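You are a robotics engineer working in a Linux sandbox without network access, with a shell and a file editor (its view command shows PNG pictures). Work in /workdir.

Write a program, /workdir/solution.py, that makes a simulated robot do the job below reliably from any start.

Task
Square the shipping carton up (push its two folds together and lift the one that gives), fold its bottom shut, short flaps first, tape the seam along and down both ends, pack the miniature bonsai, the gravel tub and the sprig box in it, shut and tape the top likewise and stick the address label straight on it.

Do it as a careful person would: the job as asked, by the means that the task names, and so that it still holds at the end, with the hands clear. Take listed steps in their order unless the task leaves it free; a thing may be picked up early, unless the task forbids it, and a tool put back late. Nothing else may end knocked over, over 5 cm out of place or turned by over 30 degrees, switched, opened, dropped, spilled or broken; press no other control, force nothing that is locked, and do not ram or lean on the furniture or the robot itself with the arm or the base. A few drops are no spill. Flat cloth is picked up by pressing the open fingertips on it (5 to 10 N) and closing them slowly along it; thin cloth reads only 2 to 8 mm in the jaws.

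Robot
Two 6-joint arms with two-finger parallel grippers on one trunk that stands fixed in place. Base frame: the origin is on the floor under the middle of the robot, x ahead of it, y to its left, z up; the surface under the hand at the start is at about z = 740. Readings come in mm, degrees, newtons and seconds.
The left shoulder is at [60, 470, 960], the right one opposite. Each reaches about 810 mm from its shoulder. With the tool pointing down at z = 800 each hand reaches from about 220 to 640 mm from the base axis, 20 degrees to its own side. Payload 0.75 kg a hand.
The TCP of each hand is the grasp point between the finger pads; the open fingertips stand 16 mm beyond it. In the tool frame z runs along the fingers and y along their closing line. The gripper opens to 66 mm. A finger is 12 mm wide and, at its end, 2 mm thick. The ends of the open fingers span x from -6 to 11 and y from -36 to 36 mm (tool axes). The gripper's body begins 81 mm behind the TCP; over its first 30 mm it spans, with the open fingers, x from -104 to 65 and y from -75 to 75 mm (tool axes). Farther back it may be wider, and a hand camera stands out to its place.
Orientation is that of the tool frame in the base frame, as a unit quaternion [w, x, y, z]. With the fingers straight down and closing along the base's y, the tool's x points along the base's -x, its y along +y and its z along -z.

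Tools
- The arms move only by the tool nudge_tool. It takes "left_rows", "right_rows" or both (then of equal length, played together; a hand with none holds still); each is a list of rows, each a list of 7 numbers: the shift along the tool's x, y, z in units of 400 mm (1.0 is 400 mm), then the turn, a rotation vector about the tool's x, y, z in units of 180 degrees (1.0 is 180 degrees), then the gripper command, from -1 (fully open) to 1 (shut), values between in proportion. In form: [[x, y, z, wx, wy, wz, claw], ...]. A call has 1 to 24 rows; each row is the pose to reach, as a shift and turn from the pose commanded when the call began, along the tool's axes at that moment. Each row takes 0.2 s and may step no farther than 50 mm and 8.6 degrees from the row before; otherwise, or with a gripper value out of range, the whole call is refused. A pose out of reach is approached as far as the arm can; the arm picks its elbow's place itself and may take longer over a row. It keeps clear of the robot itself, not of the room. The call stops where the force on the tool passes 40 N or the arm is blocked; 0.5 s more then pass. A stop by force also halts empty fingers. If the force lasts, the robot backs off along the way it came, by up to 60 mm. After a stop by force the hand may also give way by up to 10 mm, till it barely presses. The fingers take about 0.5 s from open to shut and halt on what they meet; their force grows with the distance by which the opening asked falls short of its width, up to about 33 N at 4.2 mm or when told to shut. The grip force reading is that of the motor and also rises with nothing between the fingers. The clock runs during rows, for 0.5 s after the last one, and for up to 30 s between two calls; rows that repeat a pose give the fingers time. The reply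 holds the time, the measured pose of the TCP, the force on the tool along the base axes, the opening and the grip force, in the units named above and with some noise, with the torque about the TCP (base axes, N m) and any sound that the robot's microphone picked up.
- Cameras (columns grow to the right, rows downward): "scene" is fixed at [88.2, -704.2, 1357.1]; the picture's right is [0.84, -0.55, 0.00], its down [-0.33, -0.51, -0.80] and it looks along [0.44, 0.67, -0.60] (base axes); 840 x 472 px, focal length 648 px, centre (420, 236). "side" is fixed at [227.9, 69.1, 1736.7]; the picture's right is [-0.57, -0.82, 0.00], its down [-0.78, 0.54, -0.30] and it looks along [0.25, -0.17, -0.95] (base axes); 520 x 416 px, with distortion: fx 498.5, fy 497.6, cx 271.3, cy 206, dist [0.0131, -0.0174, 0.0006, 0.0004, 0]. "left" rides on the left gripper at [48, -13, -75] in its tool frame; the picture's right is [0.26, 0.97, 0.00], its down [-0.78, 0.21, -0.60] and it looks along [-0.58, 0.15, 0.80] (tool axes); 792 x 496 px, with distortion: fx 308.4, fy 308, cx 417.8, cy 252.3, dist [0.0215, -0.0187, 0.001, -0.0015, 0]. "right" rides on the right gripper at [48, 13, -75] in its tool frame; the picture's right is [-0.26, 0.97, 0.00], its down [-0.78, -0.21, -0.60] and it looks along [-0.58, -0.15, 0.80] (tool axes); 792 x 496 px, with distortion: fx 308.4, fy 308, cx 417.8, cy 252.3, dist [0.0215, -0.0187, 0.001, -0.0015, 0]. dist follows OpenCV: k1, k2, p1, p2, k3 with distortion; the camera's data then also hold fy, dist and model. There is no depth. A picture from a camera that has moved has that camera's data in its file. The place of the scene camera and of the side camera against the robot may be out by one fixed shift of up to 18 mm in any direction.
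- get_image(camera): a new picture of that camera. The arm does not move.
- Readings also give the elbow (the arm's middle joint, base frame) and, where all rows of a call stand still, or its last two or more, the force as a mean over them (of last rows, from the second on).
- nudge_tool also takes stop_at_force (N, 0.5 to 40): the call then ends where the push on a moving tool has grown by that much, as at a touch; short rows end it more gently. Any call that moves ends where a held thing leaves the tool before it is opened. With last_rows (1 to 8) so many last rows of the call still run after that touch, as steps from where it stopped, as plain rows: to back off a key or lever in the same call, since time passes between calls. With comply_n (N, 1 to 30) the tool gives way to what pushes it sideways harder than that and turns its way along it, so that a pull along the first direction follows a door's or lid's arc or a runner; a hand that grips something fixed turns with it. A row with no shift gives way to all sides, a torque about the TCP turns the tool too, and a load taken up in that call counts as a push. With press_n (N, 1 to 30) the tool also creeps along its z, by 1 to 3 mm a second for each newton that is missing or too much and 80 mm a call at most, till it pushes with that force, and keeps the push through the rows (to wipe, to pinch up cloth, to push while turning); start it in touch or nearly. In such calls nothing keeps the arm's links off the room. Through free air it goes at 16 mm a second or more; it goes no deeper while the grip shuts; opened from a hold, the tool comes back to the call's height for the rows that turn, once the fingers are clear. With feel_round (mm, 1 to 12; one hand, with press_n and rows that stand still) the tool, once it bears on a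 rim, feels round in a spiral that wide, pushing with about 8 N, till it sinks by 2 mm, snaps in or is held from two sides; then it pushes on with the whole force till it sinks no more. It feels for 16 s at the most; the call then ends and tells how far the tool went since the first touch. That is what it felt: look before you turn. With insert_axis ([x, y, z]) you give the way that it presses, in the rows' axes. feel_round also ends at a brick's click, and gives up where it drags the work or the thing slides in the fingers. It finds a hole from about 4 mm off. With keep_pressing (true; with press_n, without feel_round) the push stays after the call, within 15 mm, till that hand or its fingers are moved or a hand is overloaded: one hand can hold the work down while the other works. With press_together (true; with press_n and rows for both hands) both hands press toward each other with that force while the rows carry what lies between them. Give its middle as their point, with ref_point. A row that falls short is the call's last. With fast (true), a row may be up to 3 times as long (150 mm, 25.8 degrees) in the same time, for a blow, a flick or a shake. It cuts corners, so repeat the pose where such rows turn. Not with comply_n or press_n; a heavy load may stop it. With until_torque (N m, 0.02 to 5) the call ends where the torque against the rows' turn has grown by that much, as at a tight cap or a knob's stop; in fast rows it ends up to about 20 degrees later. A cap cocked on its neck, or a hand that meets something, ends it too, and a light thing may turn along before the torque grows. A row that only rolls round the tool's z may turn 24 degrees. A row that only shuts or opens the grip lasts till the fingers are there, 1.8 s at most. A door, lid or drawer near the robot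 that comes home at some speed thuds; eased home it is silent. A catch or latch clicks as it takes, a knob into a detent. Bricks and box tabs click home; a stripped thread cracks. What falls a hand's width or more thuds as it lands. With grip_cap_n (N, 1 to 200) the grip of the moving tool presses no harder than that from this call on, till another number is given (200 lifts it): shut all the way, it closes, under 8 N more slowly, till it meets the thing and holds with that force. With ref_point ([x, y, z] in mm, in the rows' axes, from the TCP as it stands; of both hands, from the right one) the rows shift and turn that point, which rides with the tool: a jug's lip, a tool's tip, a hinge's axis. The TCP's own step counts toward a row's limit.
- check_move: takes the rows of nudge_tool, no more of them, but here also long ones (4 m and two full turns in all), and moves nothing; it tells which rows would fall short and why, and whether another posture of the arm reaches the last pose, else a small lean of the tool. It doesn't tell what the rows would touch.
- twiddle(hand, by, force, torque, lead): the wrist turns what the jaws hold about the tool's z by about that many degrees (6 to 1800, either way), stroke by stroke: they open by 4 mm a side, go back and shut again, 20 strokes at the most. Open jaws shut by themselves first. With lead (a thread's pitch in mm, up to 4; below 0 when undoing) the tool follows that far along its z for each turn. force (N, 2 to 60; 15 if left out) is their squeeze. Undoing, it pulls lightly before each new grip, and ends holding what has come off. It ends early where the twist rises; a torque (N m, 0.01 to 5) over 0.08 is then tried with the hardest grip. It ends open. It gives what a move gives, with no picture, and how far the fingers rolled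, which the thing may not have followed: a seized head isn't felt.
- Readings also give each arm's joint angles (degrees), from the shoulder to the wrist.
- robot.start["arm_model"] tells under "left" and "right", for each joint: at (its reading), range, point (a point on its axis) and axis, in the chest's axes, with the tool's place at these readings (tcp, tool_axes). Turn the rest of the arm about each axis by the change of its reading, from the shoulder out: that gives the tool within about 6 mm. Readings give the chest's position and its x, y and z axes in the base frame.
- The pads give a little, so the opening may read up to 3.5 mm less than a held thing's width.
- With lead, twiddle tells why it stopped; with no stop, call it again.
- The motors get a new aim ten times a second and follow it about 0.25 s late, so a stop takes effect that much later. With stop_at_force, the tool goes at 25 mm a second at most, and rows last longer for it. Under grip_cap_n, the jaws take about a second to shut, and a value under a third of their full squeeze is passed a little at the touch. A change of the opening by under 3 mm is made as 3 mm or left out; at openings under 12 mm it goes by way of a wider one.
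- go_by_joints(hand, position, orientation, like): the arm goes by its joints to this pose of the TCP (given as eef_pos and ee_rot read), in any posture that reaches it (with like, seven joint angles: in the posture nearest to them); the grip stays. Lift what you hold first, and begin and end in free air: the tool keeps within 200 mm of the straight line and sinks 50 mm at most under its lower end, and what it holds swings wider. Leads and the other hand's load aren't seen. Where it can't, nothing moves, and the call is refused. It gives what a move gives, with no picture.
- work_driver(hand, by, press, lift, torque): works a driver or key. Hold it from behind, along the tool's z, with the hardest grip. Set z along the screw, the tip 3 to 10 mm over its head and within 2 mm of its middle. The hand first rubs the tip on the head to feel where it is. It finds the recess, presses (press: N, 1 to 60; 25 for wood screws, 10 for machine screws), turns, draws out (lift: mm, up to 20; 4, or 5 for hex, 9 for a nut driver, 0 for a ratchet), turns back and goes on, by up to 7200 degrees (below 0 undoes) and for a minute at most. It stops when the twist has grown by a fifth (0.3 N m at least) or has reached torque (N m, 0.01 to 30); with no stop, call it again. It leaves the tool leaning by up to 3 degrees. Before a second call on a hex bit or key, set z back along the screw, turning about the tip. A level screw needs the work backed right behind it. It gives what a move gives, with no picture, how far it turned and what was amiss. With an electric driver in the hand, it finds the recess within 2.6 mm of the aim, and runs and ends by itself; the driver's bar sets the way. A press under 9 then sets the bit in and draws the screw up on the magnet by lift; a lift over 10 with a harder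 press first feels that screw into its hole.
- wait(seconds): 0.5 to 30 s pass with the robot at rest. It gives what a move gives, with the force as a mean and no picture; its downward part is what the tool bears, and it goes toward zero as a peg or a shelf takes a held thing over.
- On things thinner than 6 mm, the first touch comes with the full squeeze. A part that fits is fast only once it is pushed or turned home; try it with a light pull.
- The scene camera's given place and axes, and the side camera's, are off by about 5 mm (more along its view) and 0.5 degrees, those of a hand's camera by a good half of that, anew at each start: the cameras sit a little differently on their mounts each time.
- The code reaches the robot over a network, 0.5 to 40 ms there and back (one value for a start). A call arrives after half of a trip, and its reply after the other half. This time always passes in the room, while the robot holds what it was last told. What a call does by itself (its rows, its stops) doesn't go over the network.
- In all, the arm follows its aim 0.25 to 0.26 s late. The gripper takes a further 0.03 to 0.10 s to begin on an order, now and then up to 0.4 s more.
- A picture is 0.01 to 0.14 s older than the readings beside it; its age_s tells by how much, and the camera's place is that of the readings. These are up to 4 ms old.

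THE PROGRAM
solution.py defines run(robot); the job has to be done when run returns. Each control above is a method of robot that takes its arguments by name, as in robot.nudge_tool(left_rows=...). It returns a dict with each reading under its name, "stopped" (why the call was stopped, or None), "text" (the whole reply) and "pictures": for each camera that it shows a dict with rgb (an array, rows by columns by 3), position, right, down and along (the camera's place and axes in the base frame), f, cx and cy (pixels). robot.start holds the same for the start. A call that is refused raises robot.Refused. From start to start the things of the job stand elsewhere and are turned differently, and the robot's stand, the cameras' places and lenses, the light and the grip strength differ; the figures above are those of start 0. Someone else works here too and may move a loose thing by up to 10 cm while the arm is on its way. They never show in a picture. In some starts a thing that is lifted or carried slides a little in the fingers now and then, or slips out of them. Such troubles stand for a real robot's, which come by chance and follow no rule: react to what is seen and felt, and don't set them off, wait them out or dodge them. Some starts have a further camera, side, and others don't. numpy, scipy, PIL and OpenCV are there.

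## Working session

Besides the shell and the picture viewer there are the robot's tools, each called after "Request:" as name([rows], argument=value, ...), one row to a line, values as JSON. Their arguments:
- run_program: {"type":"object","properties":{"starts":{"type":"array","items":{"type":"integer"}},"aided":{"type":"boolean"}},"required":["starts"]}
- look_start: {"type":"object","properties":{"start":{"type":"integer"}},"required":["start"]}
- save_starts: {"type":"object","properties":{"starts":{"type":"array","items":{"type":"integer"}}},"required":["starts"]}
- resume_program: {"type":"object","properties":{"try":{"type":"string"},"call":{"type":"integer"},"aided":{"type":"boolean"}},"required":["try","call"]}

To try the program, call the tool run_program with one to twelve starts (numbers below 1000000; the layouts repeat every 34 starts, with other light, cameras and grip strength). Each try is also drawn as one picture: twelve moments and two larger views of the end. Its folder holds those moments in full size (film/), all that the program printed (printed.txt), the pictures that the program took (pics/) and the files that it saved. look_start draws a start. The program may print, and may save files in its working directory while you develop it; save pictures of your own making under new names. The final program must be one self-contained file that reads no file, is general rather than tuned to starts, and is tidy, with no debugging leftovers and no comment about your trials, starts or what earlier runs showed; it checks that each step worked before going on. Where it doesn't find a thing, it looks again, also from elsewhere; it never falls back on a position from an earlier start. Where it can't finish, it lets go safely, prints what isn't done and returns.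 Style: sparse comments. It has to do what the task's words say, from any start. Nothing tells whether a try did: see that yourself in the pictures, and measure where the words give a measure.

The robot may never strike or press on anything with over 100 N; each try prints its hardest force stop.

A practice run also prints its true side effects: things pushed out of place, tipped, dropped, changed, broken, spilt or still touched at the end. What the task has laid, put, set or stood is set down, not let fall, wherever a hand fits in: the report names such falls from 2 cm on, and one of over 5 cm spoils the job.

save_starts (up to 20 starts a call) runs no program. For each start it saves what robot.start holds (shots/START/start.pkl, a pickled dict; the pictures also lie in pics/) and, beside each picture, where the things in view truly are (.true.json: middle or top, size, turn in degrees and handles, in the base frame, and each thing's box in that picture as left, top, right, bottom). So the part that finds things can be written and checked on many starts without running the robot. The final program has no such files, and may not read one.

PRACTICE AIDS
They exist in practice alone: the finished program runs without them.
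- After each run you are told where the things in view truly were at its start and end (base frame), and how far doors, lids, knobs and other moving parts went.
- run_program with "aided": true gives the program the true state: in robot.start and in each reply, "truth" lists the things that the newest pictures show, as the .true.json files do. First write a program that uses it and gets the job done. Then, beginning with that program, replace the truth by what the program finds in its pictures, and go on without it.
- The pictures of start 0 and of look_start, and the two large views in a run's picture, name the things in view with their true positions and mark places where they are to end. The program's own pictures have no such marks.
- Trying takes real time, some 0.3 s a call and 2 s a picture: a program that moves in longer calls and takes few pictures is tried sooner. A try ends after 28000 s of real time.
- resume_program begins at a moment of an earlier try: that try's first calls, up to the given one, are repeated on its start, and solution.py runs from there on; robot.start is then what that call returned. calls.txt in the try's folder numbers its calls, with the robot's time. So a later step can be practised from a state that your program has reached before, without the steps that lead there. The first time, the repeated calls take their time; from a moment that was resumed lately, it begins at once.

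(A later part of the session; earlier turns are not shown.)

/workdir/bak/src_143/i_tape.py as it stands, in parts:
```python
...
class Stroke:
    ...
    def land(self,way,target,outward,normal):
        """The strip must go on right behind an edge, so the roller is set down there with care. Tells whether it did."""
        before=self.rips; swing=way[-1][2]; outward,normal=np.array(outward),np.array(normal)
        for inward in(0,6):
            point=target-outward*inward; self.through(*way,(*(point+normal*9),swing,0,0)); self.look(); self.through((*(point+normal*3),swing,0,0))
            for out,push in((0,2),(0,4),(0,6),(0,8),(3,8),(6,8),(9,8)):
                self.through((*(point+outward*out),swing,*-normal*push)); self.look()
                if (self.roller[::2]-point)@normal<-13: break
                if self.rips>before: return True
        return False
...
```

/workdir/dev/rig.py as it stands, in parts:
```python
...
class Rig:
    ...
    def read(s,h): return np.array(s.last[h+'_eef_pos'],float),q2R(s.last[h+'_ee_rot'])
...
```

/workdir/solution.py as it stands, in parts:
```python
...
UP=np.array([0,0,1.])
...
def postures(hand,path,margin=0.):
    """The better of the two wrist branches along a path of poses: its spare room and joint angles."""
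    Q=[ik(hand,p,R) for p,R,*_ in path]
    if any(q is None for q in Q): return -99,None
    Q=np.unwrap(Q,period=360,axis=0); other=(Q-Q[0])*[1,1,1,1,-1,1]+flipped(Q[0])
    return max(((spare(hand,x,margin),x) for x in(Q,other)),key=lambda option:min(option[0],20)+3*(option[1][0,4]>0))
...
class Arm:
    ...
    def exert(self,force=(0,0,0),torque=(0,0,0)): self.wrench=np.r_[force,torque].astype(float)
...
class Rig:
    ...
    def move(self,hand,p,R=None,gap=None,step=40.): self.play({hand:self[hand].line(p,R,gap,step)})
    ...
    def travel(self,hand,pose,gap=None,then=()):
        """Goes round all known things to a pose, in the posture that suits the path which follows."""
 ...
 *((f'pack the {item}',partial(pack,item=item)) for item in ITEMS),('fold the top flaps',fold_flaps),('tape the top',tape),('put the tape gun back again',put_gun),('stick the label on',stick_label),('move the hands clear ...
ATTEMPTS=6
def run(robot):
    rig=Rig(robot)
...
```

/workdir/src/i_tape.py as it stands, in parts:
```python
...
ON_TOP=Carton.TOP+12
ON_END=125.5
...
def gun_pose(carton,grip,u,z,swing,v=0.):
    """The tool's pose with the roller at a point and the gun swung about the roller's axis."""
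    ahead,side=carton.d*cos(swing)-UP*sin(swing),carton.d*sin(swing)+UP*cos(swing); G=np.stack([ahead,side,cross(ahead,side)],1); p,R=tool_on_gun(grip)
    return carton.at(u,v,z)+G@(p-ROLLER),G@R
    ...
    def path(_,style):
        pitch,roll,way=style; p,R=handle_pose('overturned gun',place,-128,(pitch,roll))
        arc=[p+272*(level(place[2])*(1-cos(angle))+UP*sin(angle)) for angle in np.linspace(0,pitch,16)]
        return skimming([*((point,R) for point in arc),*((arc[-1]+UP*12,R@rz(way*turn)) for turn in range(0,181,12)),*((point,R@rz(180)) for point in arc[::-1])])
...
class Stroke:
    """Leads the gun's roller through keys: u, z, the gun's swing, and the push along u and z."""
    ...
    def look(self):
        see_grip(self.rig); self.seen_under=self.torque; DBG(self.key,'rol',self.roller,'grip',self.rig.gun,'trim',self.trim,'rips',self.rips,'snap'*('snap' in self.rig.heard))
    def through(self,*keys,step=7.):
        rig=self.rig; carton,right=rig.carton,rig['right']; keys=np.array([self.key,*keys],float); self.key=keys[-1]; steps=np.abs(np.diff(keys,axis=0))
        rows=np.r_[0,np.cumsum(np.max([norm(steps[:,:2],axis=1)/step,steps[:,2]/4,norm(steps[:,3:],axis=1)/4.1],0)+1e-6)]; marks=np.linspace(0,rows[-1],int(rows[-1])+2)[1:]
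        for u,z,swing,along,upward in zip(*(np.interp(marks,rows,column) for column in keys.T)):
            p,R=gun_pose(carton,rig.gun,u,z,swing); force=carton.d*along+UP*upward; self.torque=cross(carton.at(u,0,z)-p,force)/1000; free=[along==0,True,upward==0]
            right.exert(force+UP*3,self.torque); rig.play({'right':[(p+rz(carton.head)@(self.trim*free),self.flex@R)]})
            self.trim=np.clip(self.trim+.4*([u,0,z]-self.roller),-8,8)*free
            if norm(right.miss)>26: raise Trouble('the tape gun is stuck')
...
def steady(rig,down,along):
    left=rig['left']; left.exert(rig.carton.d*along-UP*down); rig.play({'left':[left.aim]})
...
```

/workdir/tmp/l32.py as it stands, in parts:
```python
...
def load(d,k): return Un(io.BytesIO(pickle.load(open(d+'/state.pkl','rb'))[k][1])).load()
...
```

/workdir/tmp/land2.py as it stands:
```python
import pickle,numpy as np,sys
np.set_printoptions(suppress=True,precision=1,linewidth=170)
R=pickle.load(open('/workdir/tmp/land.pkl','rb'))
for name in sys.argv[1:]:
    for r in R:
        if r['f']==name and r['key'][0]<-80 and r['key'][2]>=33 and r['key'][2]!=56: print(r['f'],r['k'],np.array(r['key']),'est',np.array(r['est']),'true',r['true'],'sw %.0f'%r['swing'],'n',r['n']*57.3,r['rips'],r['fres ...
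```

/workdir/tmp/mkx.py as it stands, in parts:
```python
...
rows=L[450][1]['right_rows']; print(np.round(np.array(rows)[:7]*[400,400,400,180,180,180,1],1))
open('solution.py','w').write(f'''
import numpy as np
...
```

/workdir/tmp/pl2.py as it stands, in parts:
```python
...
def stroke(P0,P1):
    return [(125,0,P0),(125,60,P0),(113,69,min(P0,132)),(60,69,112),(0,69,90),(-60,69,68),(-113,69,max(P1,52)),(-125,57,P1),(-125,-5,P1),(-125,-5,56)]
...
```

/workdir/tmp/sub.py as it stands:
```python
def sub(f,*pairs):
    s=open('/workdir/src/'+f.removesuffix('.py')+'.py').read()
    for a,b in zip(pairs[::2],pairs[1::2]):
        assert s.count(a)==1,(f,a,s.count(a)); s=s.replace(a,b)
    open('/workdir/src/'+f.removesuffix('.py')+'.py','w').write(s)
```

```bash
cd /workdir; cp bak/src_143/i_tape.py src/i_tape.py; cd tmp; python3 - <<'E'
from sub import sub
sub('i_tape',
"def land(self,way,target,outward,normal):","def land(self,way,target,outward,normal,brace=lambda push:None):",
"point=target-outward*inward; self.through(*way,","brace(8); point=target-outward*inward; self.through(*way,",
"""((0,2),(0,4),(0,6),(0,8),(3,8),(6,8),(9,8)):
""","""((0,2),(0,4),(0,6),(0,8),(0,10),(3,10),(6,10),(9,10)):
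                if(out,push)==(0,10): brace(push)
""",
"""    before=stroke.rips; steady(rig,14 if rig.carton.closed_below else 18,-3)
    if not stroke.land([(-134,ON_TOP+5,33,0,0)],(-ON_END,44),(0,1),(-1,0)): return False
""","""    before=stroke.rips; down=14 if rig.carton.closed_below else 18
    if not stroke.land([(-134,ON_TOP+5,33,0,0)],(-ON_END,44),(0,1),(-1,0),lambda push:steady(rig,down,5-push)): return False
""",
"ON_END=125.5\n","ON_END=125.5\nLEAD_INS=(((150,92,118),(142,12,141)),((143,72,114),(142,12,131)))\n",
"def stroke_path(carton,grip): return [gun_pose(carton,grip,*key) for key in((150,92,118),(142,12,141),(103,","def stroke_path(carton,grip,lead_in=LEAD_INS[0]): return [gun_pose(carton,grip,*key) for key in(*lead_in,(103,",
"    steady(rig,12,3); stroke.look(); stroke.through((ON_END,12,141,0,0),(ON_END,12,141,-8,0));","    swing=stroke.key[2]; steady(rig,12,3); stroke.look(); stroke.through((ON_END,12,swing,0,0),(ON_END,12,swing,-8,0));",
'''    """One strip: up the right end, along the seam and down the left end."""
    carton,left,right=rig.carton,rig['left'],rig['right']; stroke=Stroke(rig,(142,12,141,0,0))
    rig.travel('right',gun_pose(carton,rig.gun,150,92,118),None,stroke_path(carton,rig.gun)); right.exert(UP*3); stroke.look()
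    rig.move('right',*gun_pose(carton,rig.gun,142,12,141),step=20)''',
'''    """One strip: up the right end, along the seam and down the left end. The second lead-in needs less reach."""
    carton,left,right=rig.carton,rig['left'],rig['right']
    lead_in=max(LEAD_INS,key=lambda keys:min(postures('right',stroke_path(carton,rig.gun,keys))[0],0)); path=stroke_path(carton,rig.gun,lead_in); stroke=Stroke(rig,(*lead_in[1],0,0))
    rig.travel('right',path[0],None,path); right.exert(UP*3); stroke.look()
    rig.move('right',*gun_pose(carton,rig.gun,*lead_in[1]),step=20)''')
E
cd ..; diff -r bak/src_143 src | grep '^>' | cut -c1-220; ./bd 6; python3 - <<'E'
s=open('solution.py').read()
a="lead_in=max(LEAD_INS,key="; assert s.count(a)==1
s=s.replace(a,"lead_in=max(LEAD_INS[1:],key=").replace('\nATTEMPTS=6','\nATTEMPTS=3')
a="if self.rips>before: return True"; assert s.count(a)==1
s=s.replace(a,"if self.rips>before and(normal[1] or push>=10): return True")
open('solution.py','w').write(s)
E
```

```text
> LEAD_INS=(((150,92,118),(142,12,141)),((143,72,114),(142,12,131)))
> def stroke_path(carton,grip,lead_in=LEAD_INS[0]): return [gun_pose(carton,grip,*key) for key in(*lead_in,(103,ON_TOP,124),(-10,ON_TOP,90),(-104,ON_TOP,54),(-134,ON_TOP+5,33),(-126,10,32))]
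>     def land(self,way,target,outward,normal,brace=lambda push:None):
>             brace(8); point=target-outward*inward; self.through(*way,(*(point+normal*9),swing,0,0)); self.look(); self.through((*(point+normal*3),swing,0,0))
>             for out,push in((0,2),(0,4),(0,6),(0,8),(0,10),(3,10),(6,10),(9,10)):
>                 if(out,push)==(0,10): brace(push)
>     swing=stroke.key[2]; steady(rig,12,3); stroke.look(); stroke.through((ON_END,12,swing,0,0),(ON_END,12,swing,-8,0)); stroke.look(); stroke.through((ON_END,44,131,-8,0),step=5); stroke.look()
>     before=stroke.rips; down=14 if rig.carton.closed_below else 18
>     if not stroke.land([(-134,ON_TOP+5,33,0,0)],(-ON_END,44),(0,1),(-1,0),lambda push:steady(rig,down,5-push)): return False
>     """One strip: up the right end, along the seam and down the left end. The second lead-in needs less reach."""
>     carton,left,right=rig.carton,rig['left'],rig['right']
>     lead_in=max(LEAD_INS,key=lambda keys:min(postures('right',stroke_path(carton,rig.gun,keys))[0],0)); path=stroke_path(carton,rig.gun,lead_in); stroke=Stroke(rig,(*lead_in[1],0,0))
>     rig.travel('right',path[0],None,path); right.exert(UP*3); stroke.look()
>     rig.move('right',*gun_pose(carton,rig.gun,*lead_in[1]),step=20); rig.settle('right',most=3)
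>     if not can_make(rig,map(stroke_move,(40,48)),least=-7): raise Trouble('the carton has slid out of reach')
```

Request:
run_program(starts=[303,229,253,106,337,110], aided=true)

```text
start 303: the program ran to its end; ended at 792 s after 664 calls; force stops 0; side effects: post gun is still touched; picture: runs/146_start303/film.png
truly, at the start (base frame, mm): shipping carton middle [509.0, -148.0, 742.0], turned -102.0 degrees; miniature bonsai middle [559.0, 266.0, 783.0], turned 58.0 degrees; shipping carton inside top [460.0, -138.0, 818.0], turned -102.0 degrees; gravel tub middle [400.0, 53.0, 771.0], turned 128.0 degrees; sprig box middle [517.0, 74.0, 757.0], turned -148.0 degrees; address label middle [674.0, 162.0, 815.0], turned -81.0 degrees; shipping carton front bottom flap middle [417.0, -128.0, 742.0], turned to 0.0 degrees (shut 90.0, open 0.0); shipping carton left bottom flap middle [428.0, -95.0, 748.0], turned to 0.0 degrees (shut 90.0, open 0.0); shipping carton back bottom flap middle [386.0, -275.0, 751.0], turned to 0.0 degrees (shut 90.0, open 0.0); shipping carton left wall middle [516.0, -114.0, 748.0], turned to 2.0 degrees (shut 90.0, open 0.0); shipping carton back wall middle [478.0, -295.0, 751.0], turned to 178.0 degrees (shut 90.0, open 0.0); shipping carton left top flap middle [604.0, -132.0, 748.0], turned to 0.0 degrees (shut 90.0, open 0.0); shipping carton front top flap middle [601.0, -168.0, 742.0], turned to 0.0 degrees (shut 90.0, open 0.0); shipping carton back top flap middle [570.0, -314.0, 751.0], turned to 0.0 degrees (shut 90.0, open 0.0)
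truly, at the end (base frame, mm): shipping carton middle [384.0, -211.0, 871.0], turned -48.0 degrees; miniature bonsai middle [553.0, 382.0, 783.0], turned 79.0 degrees; shipping carton inside top [441.0, -160.0, 921.0], turned -48.0 degrees; gravel tub middle [396.0, 412.0, 771.0], turned 170.0 degrees; sprig box middle [445.0, 313.0, 757.0], turned -129.0 degrees; address label middle [674.0, 162.0, 815.0], turned -81.0 degrees; red tape gun middle [558.0, -293.0, 1165.0], turned 107.0 degrees; shipping carton left bottom flap middle [392.0, -107.0, 923.0], turned to 90.0 degrees (shut 90.0, open 0.0); shipping carton back bottom flap middle [472.0, -136.0, 927.0], turned to 90.3 degrees (shut 90.0, open 0.0); shipping carton left wall middle [368.0, -78.0, 871.0], turned to 88.6 degrees (shut 90.0, open 0.0); shipping carton front bottom flap middle [412.0, -186.0, 927.0], turned to 90.2 degrees (shut 90.0, open 0.0); shipping carton back wall middle [500.0, -111.0, 871.0], turned to 91.4 degrees (shut 90.0, open 0.0); shipping carton left top flap middle [368.0, -78.0, 782.0], turned to 0.0 degrees (shut 90.0, open 0.0); shipping carton back top flap middle [500.0, -111.0, 778.0], turned to 0.7 degrees (shut 90.0, open 0.0); shipping carton front top flap middle [384.0, -211.0, 778.0], turned to 1.2 degrees (shut 90.0, open 0.0); label feeder middle [699.0, 166.0, 777.0], turned -81.0 degrees
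truly, parts that move: shipping carton front bottom flap turns from 90 (shut) to 0 (open) degrees: 0 at the start, -1.5 to 90.3 on the way, 90.2 at the end; shipping carton left bottom flap turns from 90 (shut) to 0 (open) degrees: 0 at the start, 0 to 141 on the way, 90 at the end; shipping carton back bottom flap turns from 90 (shut) to 0 (open) degrees: 0 at the start, -3.8 to 90.3 on the way, 90.3 at the end; shipping carton left wall turns from 90 (shut) to 0 (open) degrees: 2 at the start, 2 to 133.1 on the way, 88.6 at the end; shipping carton back wall turns from 90 (shut) to 0 (open) degrees: 178 at the start, 46.9 to 178 on the way, 91.4 at the end; shipping carton left top flap turns from 90 (shut) to 0 (open) degrees: 0 at the start, 0 to 0 on the way, 0 at the end; shipping carton front top flap turns from 90 (shut) to 0 (open) degrees: 0 at the start, 0 to 2.4 on the way, 1.2 at the end; shipping carton back top flap turns from 90 (shut) to 0 (open) degrees: 0 at the start, -0.4 to 4 on the way, 0.7 at the end

start 229: the program ran to its end; ended at 703 s after 586 calls; force stops 0; side effects: post gun is still touched; picture: runs/146_start229/film.png
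truly, at the start (base frame, mm): shipping carton middle [444.0, -36.0, 742.0], turned -66.0 degrees; miniature bonsai middle [597.0, 117.0, 783.0], turned -108.0 degrees; shipping carton inside top [399.0, -56.0, 818.0], turned -66.0 degrees; gravel tub middle [386.0, 292.0, 771.0], turned 151.0 degrees; sprig box middle [349.0, 172.0, 757.0], turned -178.0 degrees; address label middle [587.0, 261.0, 815.0], turned -111.0 degrees; shipping carton left bottom flap middle [348.0, -40.0, 748.0], turned to 0.0 degrees (shut 90.0, open 0.0); shipping carton front bottom flap middle [358.0, -74.0, 742.0], turned to 0.0 degrees (shut 90.0, open 0.0); shipping carton left wall middle [430.0, -4.0, 748.0], turned to 2.0 degrees (shut 90.0, open 0.0); shipping carton back bottom flap middle [419.0, -211.0, 751.0], turned to 0.0 degrees (shut 90.0, open 0.0); shipping carton back wall middle [505.0, -173.0, 751.0], turned to 178.0 degrees (shut 90.0, open 0.0); shipping carton left top flap middle [512.0, 33.0, 748.0], turned to 0.0 degrees (shut 90.0, open 0.0); shipping carton right bottom flap middle [437.0, -241.0, 744.0], turned to -0.0 degrees (shut 90.0, open 0.0); shipping carton front top flap middle [530.0, 3.0, 742.0], turned to 0.0 degrees (shut 90.0, open 0.0); shipping carton right wall middle [520.0, -205.0, 744.0], turned to 2.0 degrees (shut 90.0, open 0.0); label feeder middle [611.0, 252.0, 777.0], turned -111.0 degrees
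truly, at the end (base frame, mm): shipping carton middle [313.0, -217.0, 871.0], turned -48.0 degrees; miniature bonsai middle [510.0, 370.0, 783.0], turned -147.0 degrees; shipping carton inside top [369.0, -165.0, 921.0], turned -48.0 degrees; gravel tub middle [408.0, 310.0, 771.0], turned 155.0 degrees; sprig box middle [299.0, 371.0, 757.0], turned -155.0 degrees; address label middle [587.0, 261.0, 815.0], turned -111.0 degrees; red tape gun middle [533.0, -357.0, 1168.0], turned 120.0 degrees; shipping carton left bottom flap middle [320.0, -114.0, 923.0], turned to 90.0 degrees (shut 90.0, open 0.0); shipping carton back bottom flap middle [402.0, -143.0, 927.0], turned to 90.3 degrees (shut 90.0, open 0.0); shipping carton front bottom flap middle [341.0, -191.0, 927.0], turned to 90.2 degrees (shut 90.0, open 0.0); shipping carton left wall middle [296.0, -84.0, 871.0], turned to 87.5 degrees (shut 90.0, open 0.0); shipping carton back wall middle [430.0, -118.0, 871.0], turned to 92.5 degrees (shut 90.0, open 0.0); shipping carton right bottom flap middle [422.0, -220.0, 923.0], turned to 90.0 degrees (shut 90.0, open 0.0); shipping carton left top flap middle [296.0, -85.0, 782.0], turned to 0.3 degrees (shut 90.0, open 0.0); shipping carton right wall middle [447.0, -250.0, 871.0], turned to 87.5 degrees (shut 90.0, open 0.0); shipping carton back top flap middle [430.0, -118.0, 778.0], turned to -0.1 degrees (shut 90.0, open 0.0)
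truly, parts that move: shipping carton left bottom flap turns from 90 (shut) to 0 (open) degrees: 0 at the start, 0 to 141.3 on the way, 90 at the end; shipping carton front bottom flap turns from 90 (shut) to 0 (open) degrees: 0 at the start, -5.4 to 90.3 on the way, 90.2 at the end; shipping carton left wall turns from 90 (shut) to 0 (open) degrees: 2 at the start, 2 to 135 on the way, 87.5 at the end; shipping carton back bottom flap turns from 90 (shut) to 0 (open) degrees: 0 at the start, -4.8 to 90.3 on the way, 90.3 at the end; shipping carton back wall turns from 90 (shut) to 0 (open) degrees: 178 at the start, 45 to 178 on the way, 92.5 at the end; shipping carton left top flap turns from 90 (shut) to 0 (open) degrees: 0 at the start, 0 to 0.4 on the way, 0.3 at the end; shipping carton right bottom flap turns from 90 (shut) to 0 (open) degrees: -0 at the start, -0.6 to 141.3 on the way, 90 at the end; shipping carton front top flap turns from 90 (shut) to 0 (open) degrees: 0 at the start, 0 to 3.3 on the way, 3.3 at the end

start 253: the program ran to its end; ended at 646 s after 527 calls; force stops 0; side effects: post gun is still touched; picture: runs/146_start253/film.png
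truly, at the start (base frame, mm): shipping carton middle [394.0, -117.0, 742.0], turned -85.0 degrees; miniature bonsai middle [432.0, 63.0, 783.0], turned 2.0 degrees; shipping carton inside top [345.0, -122.0, 818.0], turned -85.0 degrees; gravel tub middle [539.0, 153.0, 771.0], turned -123.0 degrees; sprig box middle [383.0, 191.0, 757.0], turned 101.0 degrees; address label middle [660.0, 99.0, 815.0], turned -98.0 degrees; shipping carton back wall middle [407.0, -267.0, 751.0], turned to 178.0 degrees (shut 90.0, open 0.0); shipping carton back bottom flap middle [314.0, -275.0, 751.0], turned to 0.0 degrees (shut 90.0, open 0.0); shipping carton left wall middle [391.0, -82.0, 748.0], turned to 2.0 degrees (shut 90.0, open 0.0); shipping carton front bottom flap middle [301.0, -126.0, 742.0], turned to 0.0 degrees (shut 90.0, open 0.0); shipping carton left bottom flap middle [301.0, -90.0, 748.0], turned to 0.0 degrees (shut 90.0, open 0.0); shipping carton back top flap middle [501.0, -258.0, 751.0], turned to 0.0 degrees (shut 90.0, open 0.0); shipping carton front top flap middle [488.0, -109.0, 742.0], turned to 0.0 degrees (shut 90.0, open 0.0); shipping carton left top flap middle [481.0, -74.0, 748.0], turned to 0.0 degrees (shut 90.0, open 0.0); label feeder middle [686.0, 95.0, 777.0], turned -98.0 degrees; red tape gun middle [505.0, -500.0, 769.0], turned -4.0 degrees
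truly, at the end (base frame, mm): shipping carton middle [349.0, -225.0, 871.0], turned -47.0 degrees; miniature bonsai middle [452.0, 415.0, 783.0], turned 41.0 degrees; shipping carton inside top [406.0, -173.0, 921.0], turned -47.0 degrees; gravel tub middle [535.0, 315.0, 771.0], turned -108.0 degrees; sprig box middle [382.0, 314.0, 757.0], turned 116.0 degrees; address label middle [660.0, 99.0, 815.0], turned -98.0 degrees; red tape gun middle [552.0, -335.0, 1163.0], turned 120.0 degrees; shipping carton left bottom flap middle [356.0, -120.0, 923.0], turned to 90.0 degrees (shut 90.0, open 0.0); shipping carton back bottom flap middle [436.0, -148.0, 927.0], turned to 90.3 degrees (shut 90.0, open 0.0); shipping carton left wall middle [330.0, -92.0, 871.0], turned to 89.0 degrees (shut 90.0, open 0.0); shipping carton front bottom flap middle [377.0, -199.0, 927.0], turned to 90.2 degrees (shut 90.0, open 0.0); shipping carton back wall middle [464.0, -122.0, 871.0], turned to 91.0 degrees (shut 90.0, open 0.0); shipping carton left top flap middle [330.0, -92.0, 782.0], turned to 0.0 degrees (shut 90.0, open 0.0); shipping carton back top flap middle [463.0, -123.0, 778.0], turned to 0.6 degrees (shut 90.0, open 0.0); shipping carton front top flap middle [350.0, -225.0, 778.0], turned to 1.3 degrees (shut 90.0, open 0.0); label feeder middle [686.0, 95.0, 777.0], turned -98.0 degrees
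truly, parts that move: shipping carton back wall turns from 90 (shut) to 0 (open) degrees: 178 at the start, 45.9 to 178 on the way, 91 at the end; shipping carton back bottom flap turns from 90 (shut) to 0 (open) degrees: 0 at the start, -4.4 to 90.3 on the way, 90.3 at the end; shipping carton left wall turns from 90 (shut) to 0 (open) degrees: 2 at the start, 2 to 134.1 on the way, 89 at the end; shipping carton front bottom flap turns from 90 (shut) to 0 (open) degrees: 0 at the start, -4.3 to 90.3 on the way, 90.2 at the end; shipping carton left bottom flap turns from 90 (shut) to 0 (open) degrees: 0 at the start, 0 to 141.2 on the way, 90 at the end; shipping carton back top flap turns from 90 (shut) to 0 (open) degrees: 0 at the start, -0.9 to 3.1 on the way, 0.6 at the end; shipping carton front top flap turns from 90 (shut) to 0 (open) degrees: 0 at the start, 0 to 3.1 on the way, 1.3 at the end; shipping carton left top flap turns from 90 (shut) to 0 (open) degrees: 0 at the start, 0 to 0 on the way, 0 at the end

start 106: the program ran to its end; ended at 721 s after 591 calls; force stops 0; side effects: post gun is still touched; picture: runs/146_start106/film.png
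truly, at the start (base frame, mm): shipping carton middle [409.0, -143.0, 742.0], turned -81.0 degrees; miniature bonsai middle [468.0, 251.0, 783.0], turned 105.0 degrees; shipping carton inside top [360.0, -150.0, 818.0], turned -81.0 degrees; gravel tub middle [618.0, 220.0, 771.0], turned 66.0 degrees; sprig box middle [481.0, 154.0, 757.0], turned -13.0 degrees; address label middle [660.0, 108.0, 815.0], turned -91.0 degrees; shipping carton left bottom flap middle [315.0, -122.0, 748.0], turned to 0.0 degrees (shut 90.0, open 0.0); shipping carton front bottom flap middle [316.0, -157.0, 742.0], turned to 0.0 degrees (shut 90.0, open 0.0); shipping carton left wall middle [404.0, -108.0, 748.0], turned to 2.0 degrees (shut 90.0, open 0.0); shipping carton left top flap middle [493.0, -95.0, 748.0], turned to 0.0 degrees (shut 90.0, open 0.0); shipping carton back bottom flap middle [339.0, -305.0, 751.0], turned to 0.0 degrees (shut 90.0, open 0.0); shipping carton front top flap middle [502.0, -129.0, 742.0], turned to 0.0 degrees (shut 90.0, open 0.0); shipping carton back wall middle [432.0, -291.0, 751.0], turned to 178.0 degrees (shut 90.0, open 0.0); shipping carton right bottom flap middle [348.0, -339.0, 744.0], turned to -0.0 degrees (shut 90.0, open 0.0); shipping carton right wall middle [437.0, -326.0, 744.0], turned to 2.0 degrees (shut 90.0, open 0.0); shipping carton back top flap middle [524.0, -277.0, 751.0], turned to 0.0 degrees (shut 90.0, open 0.0)
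truly, at the end (base frame, mm): shipping carton middle [346.0, -224.0, 871.0], turned -46.0 degrees; miniature bonsai middle [494.0, 312.0, 783.0], turned 113.0 degrees; shipping carton inside top [401.0, -171.0, 921.0], turned -46.0 degrees; gravel tub middle [547.0, 413.0, 771.0], turned 83.0 degrees; sprig box middle [365.0, 311.0, 757.0], turned 6.0 degrees; address label middle [660.0, 108.0, 815.0], turned -91.0 degrees; red tape gun middle [543.0, -337.0, 1163.0], turned 149.0 degrees; shipping carton left bottom flap middle [351.0, -121.0, 923.0], turned to 90.0 degrees (shut 90.0, open 0.0); shipping carton back bottom flap middle [433.0, -149.0, 927.0], turned to 90.3 degrees (shut 90.0, open 0.0); shipping carton left wall middle [326.0, -93.0, 871.0], turned to 87.5 degrees (shut 90.0, open 0.0); shipping carton front bottom flap middle [373.0, -198.0, 927.0], turned to 90.2 degrees (shut 90.0, open 0.0); shipping carton back wall middle [461.0, -122.0, 871.0], turned to 92.5 degrees (shut 90.0, open 0.0); shipping carton right bottom flap middle [455.0, -225.0, 923.0], turned to 90.0 degrees (shut 90.0, open 0.0); shipping carton left top flap middle [326.0, -93.0, 782.0], turned to -0.0 degrees (shut 90.0, open 0.0); shipping carton back top flap middle [460.0, -123.0, 778.0], turned to 0.9 degrees (shut 90.0, open 0.0); shipping carton right wall middle [481.0, -254.0, 871.0], turned to 87.5 degrees (shut 90.0, open 0.0)
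truly, parts that move: shipping carton left bottom flap turns from 90 (shut) to 0 (open) degrees: 0 at the start, 0 to 141.3 on the way, 90 at the end; shipping carton front bottom flap turns from 90 (shut) to 0 (open) degrees: 0 at the start, -4.2 to 90.3 on the way, 90.2 at the end; shipping carton left wall turns from 90 (shut) to 0 (open) degrees: 2 at the start, 2 to 133.4 on the way, 87.5 at the end; shipping carton left top flap turns from 90 (shut) to 0 (open) degrees: 0 at the start, 0 to 0 on the way, -0 at the end; shipping carton back bottom flap turns from 90 (shut) to 0 (open) degrees: 0 at the start, -5 to 90.3 on the way, 90.3 at the end; shipping carton front top flap turns from 90 (shut) to 0 (open) degrees: 0 at the start, -0.3 to 5.4 on the way, 0.8 at the end; shipping carton back wall turns from 90 (shut) to 0 (open) degrees: 178 at the start, 46.6 to 178 on the way, 92.5 at the end; shipping carton right bottom flap turns from 90 (shut) to 0 (open) degrees: -0 at the start, -4 to 141 on the way, 90 at the end

start 337: the program ran to its end; ended at 685 s after 560 calls; force stops 0; side effects: post gun is still touched; picture: runs/146_start337/film.png
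truly, at the start (base frame, mm): shipping carton middle [509.0, -148.0, 742.0], turned -102.0 degrees; miniature bonsai middle [559.0, 266.0, 783.0], turned 58.0 degrees; shipping carton inside top [460.0, -138.0, 818.0], turned -102.0 degrees; gravel tub middle [400.0, 53.0, 771.0], turned 128.0 degrees; sprig box middle [517.0, 74.0, 757.0], turned -148.0 degrees; address label middle [674.0, 162.0, 815.0], turned -81.0 degrees; shipping carton back bottom flap middle [386.0, -275.0, 751.0], turned to 0.0 degrees (shut 90.0, open 0.0); shipping carton front bottom flap middle [417.0, -128.0, 742.0], turned to 0.0 degrees (shut 90.0, open 0.0); shipping carton left bottom flap middle [428.0, -95.0, 748.0], turned to 0.0 degrees (shut 90.0, open 0.0); shipping carton back wall middle [478.0, -295.0, 751.0], turned to 178.0 degrees (shut 90.0, open 0.0); shipping carton left wall middle [516.0, -114.0, 748.0], turned to 2.0 degrees (shut 90.0, open 0.0); shipping carton back top flap middle [570.0, -314.0, 751.0], turned to 0.0 degrees (shut 90.0, open 0.0); shipping carton front top flap middle [601.0, -168.0, 742.0], turned to 0.0 degrees (shut 90.0, open 0.0); shipping carton left top flap middle [604.0, -132.0, 748.0], turned to 0.0 degrees (shut 90.0, open 0.0)
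truly, at the end (base frame, mm): shipping carton middle [380.0, -216.0, 871.0], turned -47.0 degrees; miniature bonsai middle [555.0, 392.0, 783.0], turned 71.0 degrees; shipping carton inside top [435.0, -164.0, 921.0], turned -47.0 degrees; gravel tub middle [395.0, 414.0, 771.0], turned 170.0 degrees; sprig box middle [453.0, 313.0, 757.0], turned -129.0 degrees; address label middle [674.0, 162.0, 815.0], turned -81.0 degrees; red tape gun middle [605.0, -359.0, 1176.0], turned 94.0 degrees; shipping carton left bottom flap middle [385.0, -112.0, 923.0], turned to 90.0 degrees (shut 90.0, open 0.0); shipping carton back bottom flap middle [466.0, -140.0, 927.0], turned to 90.3 degrees (shut 90.0, open 0.0); shipping carton front bottom flap middle [407.0, -190.0, 927.0], turned to 89.7 degrees (shut 90.0, open 0.0); shipping carton left wall middle [360.0, -84.0, 871.0], turned to 88.4 degrees (shut 90.0, open 0.0); shipping carton back wall middle [494.0, -114.0, 871.0], turned to 91.6 degrees (shut 90.0, open 0.0); shipping carton right bottom flap middle [488.0, -218.0, 923.0], turned to 90.0 degrees (shut 90.0, open 0.0); shipping carton left top flap middle [359.0, -83.0, 782.0], turned to -1.3 degrees (shut 90.0, open 0.0); shipping carton right wall middle [514.0, -246.0, 871.0], turned to 88.4 degrees (shut 90.0, open 0.0); shipping carton back top flap middle [494.0, -114.0, 778.0], turned to 0.4 degrees (shut 90.0, open 0.0)
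truly, parts that move: shipping carton back bottom flap turns from 90 (shut) to 0 (open) degrees: 0 at the start, -3 to 90.3 on the way, 90.3 at the end; shipping carton front bottom flap turns from 90 (shut) to 0 (open) degrees: 0 at the start, -2.8 to 89.8 on the way, 89.7 at the end; shipping carton left bottom flap turns from 90 (shut) to 0 (open) degrees: 0 at the start, -0.2 to 141.3 on the way, 90 at the end; shipping carton back wall turns from 90 (shut) to 0 (open) degrees: 178 at the start, 45.7 to 178 on the way, 91.6 at the end; shipping carton left wall turns from 90 (shut) to 0 (open) degrees: 2 at the start, 2 to 134.3 on the way, 88.4 at the end; shipping carton back top flap turns from 90 (shut) to 0 (open) degrees: 0 at the start, -0.2 to 2.7 on the way, 0.4 at the end; shipping carton front top flap turns from 90 (shut) to 0 (open) degrees: 0 at the start, 0 to 5.5 on the way, 1.2 at the end; shipping carton left top flap turns from 90 (shut) to 0 (open) degrees: 0 at the start, -1.7 to 0 on the way, -1.3 at the end

start 110: the program ran to its end; ended at 692 s after 553 calls; force stops 0; side effects: post gun is still touched; picture: runs/146_start110/film.png
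truly, at the start (base frame, mm): shipping carton middle [420.0, -168.0, 742.0], turned -91.0 degrees; miniature bonsai middle [497.0, 26.0, 783.0], turned -38.0 degrees; shipping carton inside top [371.0, -167.0, 818.0], turned -91.0 degrees; gravel tub middle [311.0, -4.0, 771.0], turned -116.0 degrees; sprig box middle [422.0, 232.0, 757.0], turned 98.0 degrees; address label middle [531.0, 196.0, 815.0], turned -62.0 degrees; shipping carton left bottom flap middle [331.0, -131.0, 748.0], turned to 0.0 degrees (shut 90.0, open 0.0); shipping carton front bottom flap middle [327.0, -166.0, 742.0], turned to 0.0 degrees (shut 90.0, open 0.0); shipping carton left wall middle [421.0, -132.0, 748.0], turned to 2.0 degrees (shut 90.0, open 0.0); shipping carton back bottom flap middle [325.0, -316.0, 751.0], turned to 0.0 degrees (shut 90.0, open 0.0); label feeder middle [554.0, 208.0, 777.0], turned -62.0 degrees; shipping carton left top flap middle [511.0, -134.0, 748.0], turned to 0.0 degrees (shut 90.0, open 0.0); shipping carton back wall middle [419.0, -317.0, 751.0], turned to 178.0 degrees (shut 90.0, open 0.0); shipping carton front top flap middle [514.0, -169.0, 742.0], turned to 0.0 degrees (shut 90.0, open 0.0); shipping carton back top flap middle [512.0, -319.0, 751.0], turned to 0.0 degrees (shut 90.0, open 0.0)
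truly, at the end (base frame, mm): shipping carton middle [347.0, -228.0, 871.0], turned -45.0 degrees; miniature bonsai middle [526.0, 360.0, 783.0], turned -7.0 degrees; shipping carton inside top [401.0, -173.0, 921.0], turned -45.0 degrees; gravel tub middle [344.0, 321.0, 771.0], turned -82.0 degrees; sprig box middle [425.0, 312.0, 757.0], turned 107.0 degrees; address label middle [531.0, 196.0, 815.0], turned -62.0 degrees; red tape gun middle [576.0, -363.0, 1168.0], turned 120.0 degrees; shipping carton left bottom flap middle [350.0, -125.0, 923.0], turned to 90.0 degrees (shut 90.0, open 0.0); shipping carton back bottom flap middle [433.0, -150.0, 927.0], turned to 90.3 degrees (shut 90.0, open 0.0); shipping carton left wall middle [324.0, -97.0, 871.0], turned to 87.5 degrees (shut 90.0, open 0.0); shipping carton front bottom flap middle [374.0, -201.0, 927.0], turned to 90.2 degrees (shut 90.0, open 0.0); shipping carton back wall middle [460.0, -123.0, 871.0], turned to 92.5 degrees (shut 90.0, open 0.0); shipping carton left top flap middle [324.0, -97.0, 782.0], turned to 0.0 degrees (shut 90.0, open 0.0); shipping carton back top flap middle [460.0, -124.0, 778.0], turned to 0.6 degrees (shut 90.0, open 0.0); shipping carton front top flap middle [348.0, -227.0, 778.0], turned to 1.3 degrees (shut 90.0, open 0.0); label feeder middle [554.0, 208.0, 777.0], turned -62.0 degrees
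truly, parts that move: shipping carton left bottom flap turns from 90 (shut) to 0 (open) degrees: 0 at the start, 0 to 141.1 on the way, 90 at the end; shipping carton front bottom flap turns from 90 (shut) to 0 (open) degrees: 0 at the start, -2.5 to 90.3 on the way, 90.2 at the end; shipping carton left wall turns from 90 (shut) to 0 (open) degrees: 2 at the start, 2 to 135 on the way, 87.5 at the end; shipping carton back bottom flap turns from 90 (shut) to 0 (open) degrees: 0 at the start, -4.5 to 90.3 on the way, 90.3 at the end; shipping carton left top flap turns from 90 (shut) to 0 (open) degrees: 0 at the start, 0 to 0 on the way, 0 at the end; shipping carton back wall turns from 90 (shut) to 0 (open) degrees: 178 at the start, 45 to 178 on the way, 92.5 at the end; shipping carton front top flap turns from 90 (shut) to 0 (open) degrees: 0 at the start, -0.2 to 2.8 on the way, 1.3 at the end; shipping carton back top flap turns from 90 (shut) to 0 (open) degrees: 0 at the start, -0.8 to 2 on the way, 0.6 at the end
```

```bash
cd /workdir; grep -H Trouble runs/146*/out.txt | cut -c9-140; sed -i 's/^    for name in sys.argv/    for name in sys.argv/' tmp/land2.py; python3 tmp/land.py 'runs/146*'; python3 - <<'E'
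import pickle,numpy as np
R=pickle.load(open('/workdir/tmp/land.pkl','rb'))
for sel,first in(((131,),142),((33,32,56),-134)):
    for r in R:
        if r['key'][2] in sel:
            if r['key'][0]==first: print('\n'+r['f'][9:],r['k'],'p%d'%r['grip'][3],end=': ')
            print('%d|%d,%d,%d r%d'%(r['key'][3],*r['true'],r['rips']),end='  ')
    print()
E
grep -c snap runs/146*/out.txt
```

```text
_start106/out.txt:Trouble in the step "make room for the carton": the sprig box was missed
_start110/out.txt:Trouble in the step "make room for the carton": stopped in row 6 (left hand): the held thing left the tool; the co
_start229/out.txt:Trouble in the step "make room for the carton": the bonsai has slid down in the fingers
_start303/out.txt:Trouble in the step "tape the bottom": the right hand cannot reach [ 626. -359. 1037.]
127

106 440 p34: 0|142,4,62 r0  
106 447 p34: 0|140,11,13 r0  -8|124,5,7 r1  -8|125,10,39 r3  
110 407 p50: 0|140,6,66 r0  
110 413 p50: 0|141,9,12 r0  -8|124,11,10 r1  -8|124,9,39 r3  
229 440 p33: 0|141,7,64 r0  
229 444 p33: 0|139,10,12 r0  -8|124,5,7 r1  -8|124,8,39 r3  
253 378 p35: 0|142,3,67 r0  
253 383 p35: 0|142,5,10 r0  -8|123,0,8 r1  -8|124,5,42 r3  
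303 397 p33: 0|143,3,65 r0  
303 403 p33: 0|141,7,12 r0  -8|124,3,9 r1  
303 516 p33: 0|143,7,63 r0  
303 521 p33: 0|141,8,11 r0  -8|124,5,8 r1  -8|124,9,45 r3  
337 412 p46: 0|142,10,68 r0  
337 416 p47: 0|141,9,12 r0  -8|125,7,12 r1  -8|125,11,41 r3  

106 552 p35: 0|-137,0,40 r15  2|-123,-3,50 r15  4|-122,-3,47 r15  6|-124,-1,42 r15  8|-122,-4,40 r16  10|-122,-8,41 r16  8|-122,-2,33 r17  8|-125,-18,14 r18  7|-129,-21,16 r18  
110 514 p46: 0|-130,-1,52 r15  2|-122,-3,46 r15  4|-122,-4,45 r15  6|-123,-3,44 r16  8|-121,-5,44 r16  10|-122,-5,40 r16  8|-123,-7,25 r17  8|-122,-4,13 r18  7|-127,-5,16 r18  
229 547 p33: 0|-133,3,40 r15  2|-122,0,46 r15  4|-122,0,44 r15  6|-123,4,42 r15  8|-123,1,39 r16  10|-123,1,43 r16  8|-124,3,32 r17  8|-122,3,15 r18  7|-127,4,14 r18  
253 488 p35: 0|-138,-4,42 r15  2|-123,-7,48 r15  4|-121,-5,47 r15  6|-124,-4,43 r15  8|-123,-1,37 r16  10|-122,-6,40 r17  8|-123,-4,29 r18  8|-123,-1,15 r19  7|-127,-1,13 r19  
303 625 p34: 0|-136,-2,38 r15  2|-125,0,48 r15  4|-122,0,48 r15  6|-122,-2,46 r15  8|-124,0,38 r16  10|-124,-4,41 r16  8|-123,1,27 r18  8|-122,5,15 r19  7|-127,5,15 r19  
337 519 p47: 0|-129,0,47 r15  2|-124,0,44 r15  4|-123,1,43 r15  6|-124,0,42 r16  8|-124,2,38 r16  10|-125,-4,38 r16  8|-122,11,31 r17  8|-122,16,19 r17  7|-126,15,16 r17  
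runs/146_start106/out.txt:1
runs/146_start110/out.txt:1
runs/146_start229/out.txt:1
runs/146_start253/out.txt:1
runs/146_start303/out.txt:1
runs/146_start337/out.txt:1
```

```bash
cd /workdir; grep -B8 -A3 "Trouble" runs/146_start303/out.txt | cut -c1-150; ./bf; wc solution.py; grep -c DBG solution.py; grep -n "LEAD_INS\|brace" solution.py | cut -c1-170; python3 -c "import ast;ast.parse(open('solution.py').read())"; grep -n "^ATTEMPTS" solution.py; grep -n "open(\|pickle\|truth" solution.py
```

```text
379 hold 3 5 l:-1.9,-1.3,5.9
384 track 3 <435,-159,-47.5 s88.7 90,90,90,90> 85 0.8 |T 440,-156 y-48 t90 kb90 kt4 fb90 lb90 lw89 rb90
388 gun 583,-518,4.4 50,6 |T 588,-515,769 y4 t0
391 opening 23
393 grip -44,-18,0.1,33,0,0.3
397 142,12,131,0,0 rol 143,-2.9,65 grip -44,-17,1.4,33,0,0.3 trim 0,0,0 rips 0 
403 142,12,131,0,0 rol 141,-1.1,13.3 grip -44,-16.6,1.5,33,0,0.2 trim 0,0,0 rips 0 
409 126,12,131,-8,0 rol 124,-3,7.8 grip -46,-14.3,-1,33,-0.2,-6.7 trim 0,1.8,-1.3 rips 1 
Trouble in the step "tape the bottom": the right hand cannot reach [ 626. -359. 1037.]
tape:1537 lay_tape:1353 tape_first_end:1326 through:1308 play:191 commands:167
434 gun back 2.6,0.7,0.2 |T 591,-514,769 y5 t0
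449 review <432,-154,-47.4 s88.9 90,89,53,53> 92 |T 437,-152 y-47 t90 kb53 fb53 lb88 lw89 rb88
unused in module FLAP
unused in module BOARD
unused in module TOP
3714 lines 143324 bytes
  3714  18425 143324 solution.py
0
2719:LEAD_INS = (((150, 92, 118), (142, 12, 141)), ((143, 72, 114), (142, 12, 131)))
2740:def stroke_path(carton, grip, lead_in=LEAD_INS[0]):
3042:    def land(self, way, target, outward, normal, brace=lambda push: None):
3049:            brace(8)
3056:                    brace(push)
3137:    lead_in = max(LEAD_INS, key=lambda keys: min(postures('right', stroke_path(carton, rig.gun, keys))[0], 0))
3691:ATTEMPTS = 6
```

```bash
cd /workdir; cp solution.py bak/final_147.py; rm -rf bak/src_147; cp -r src bak/src_147
```

```text
(no output)
```

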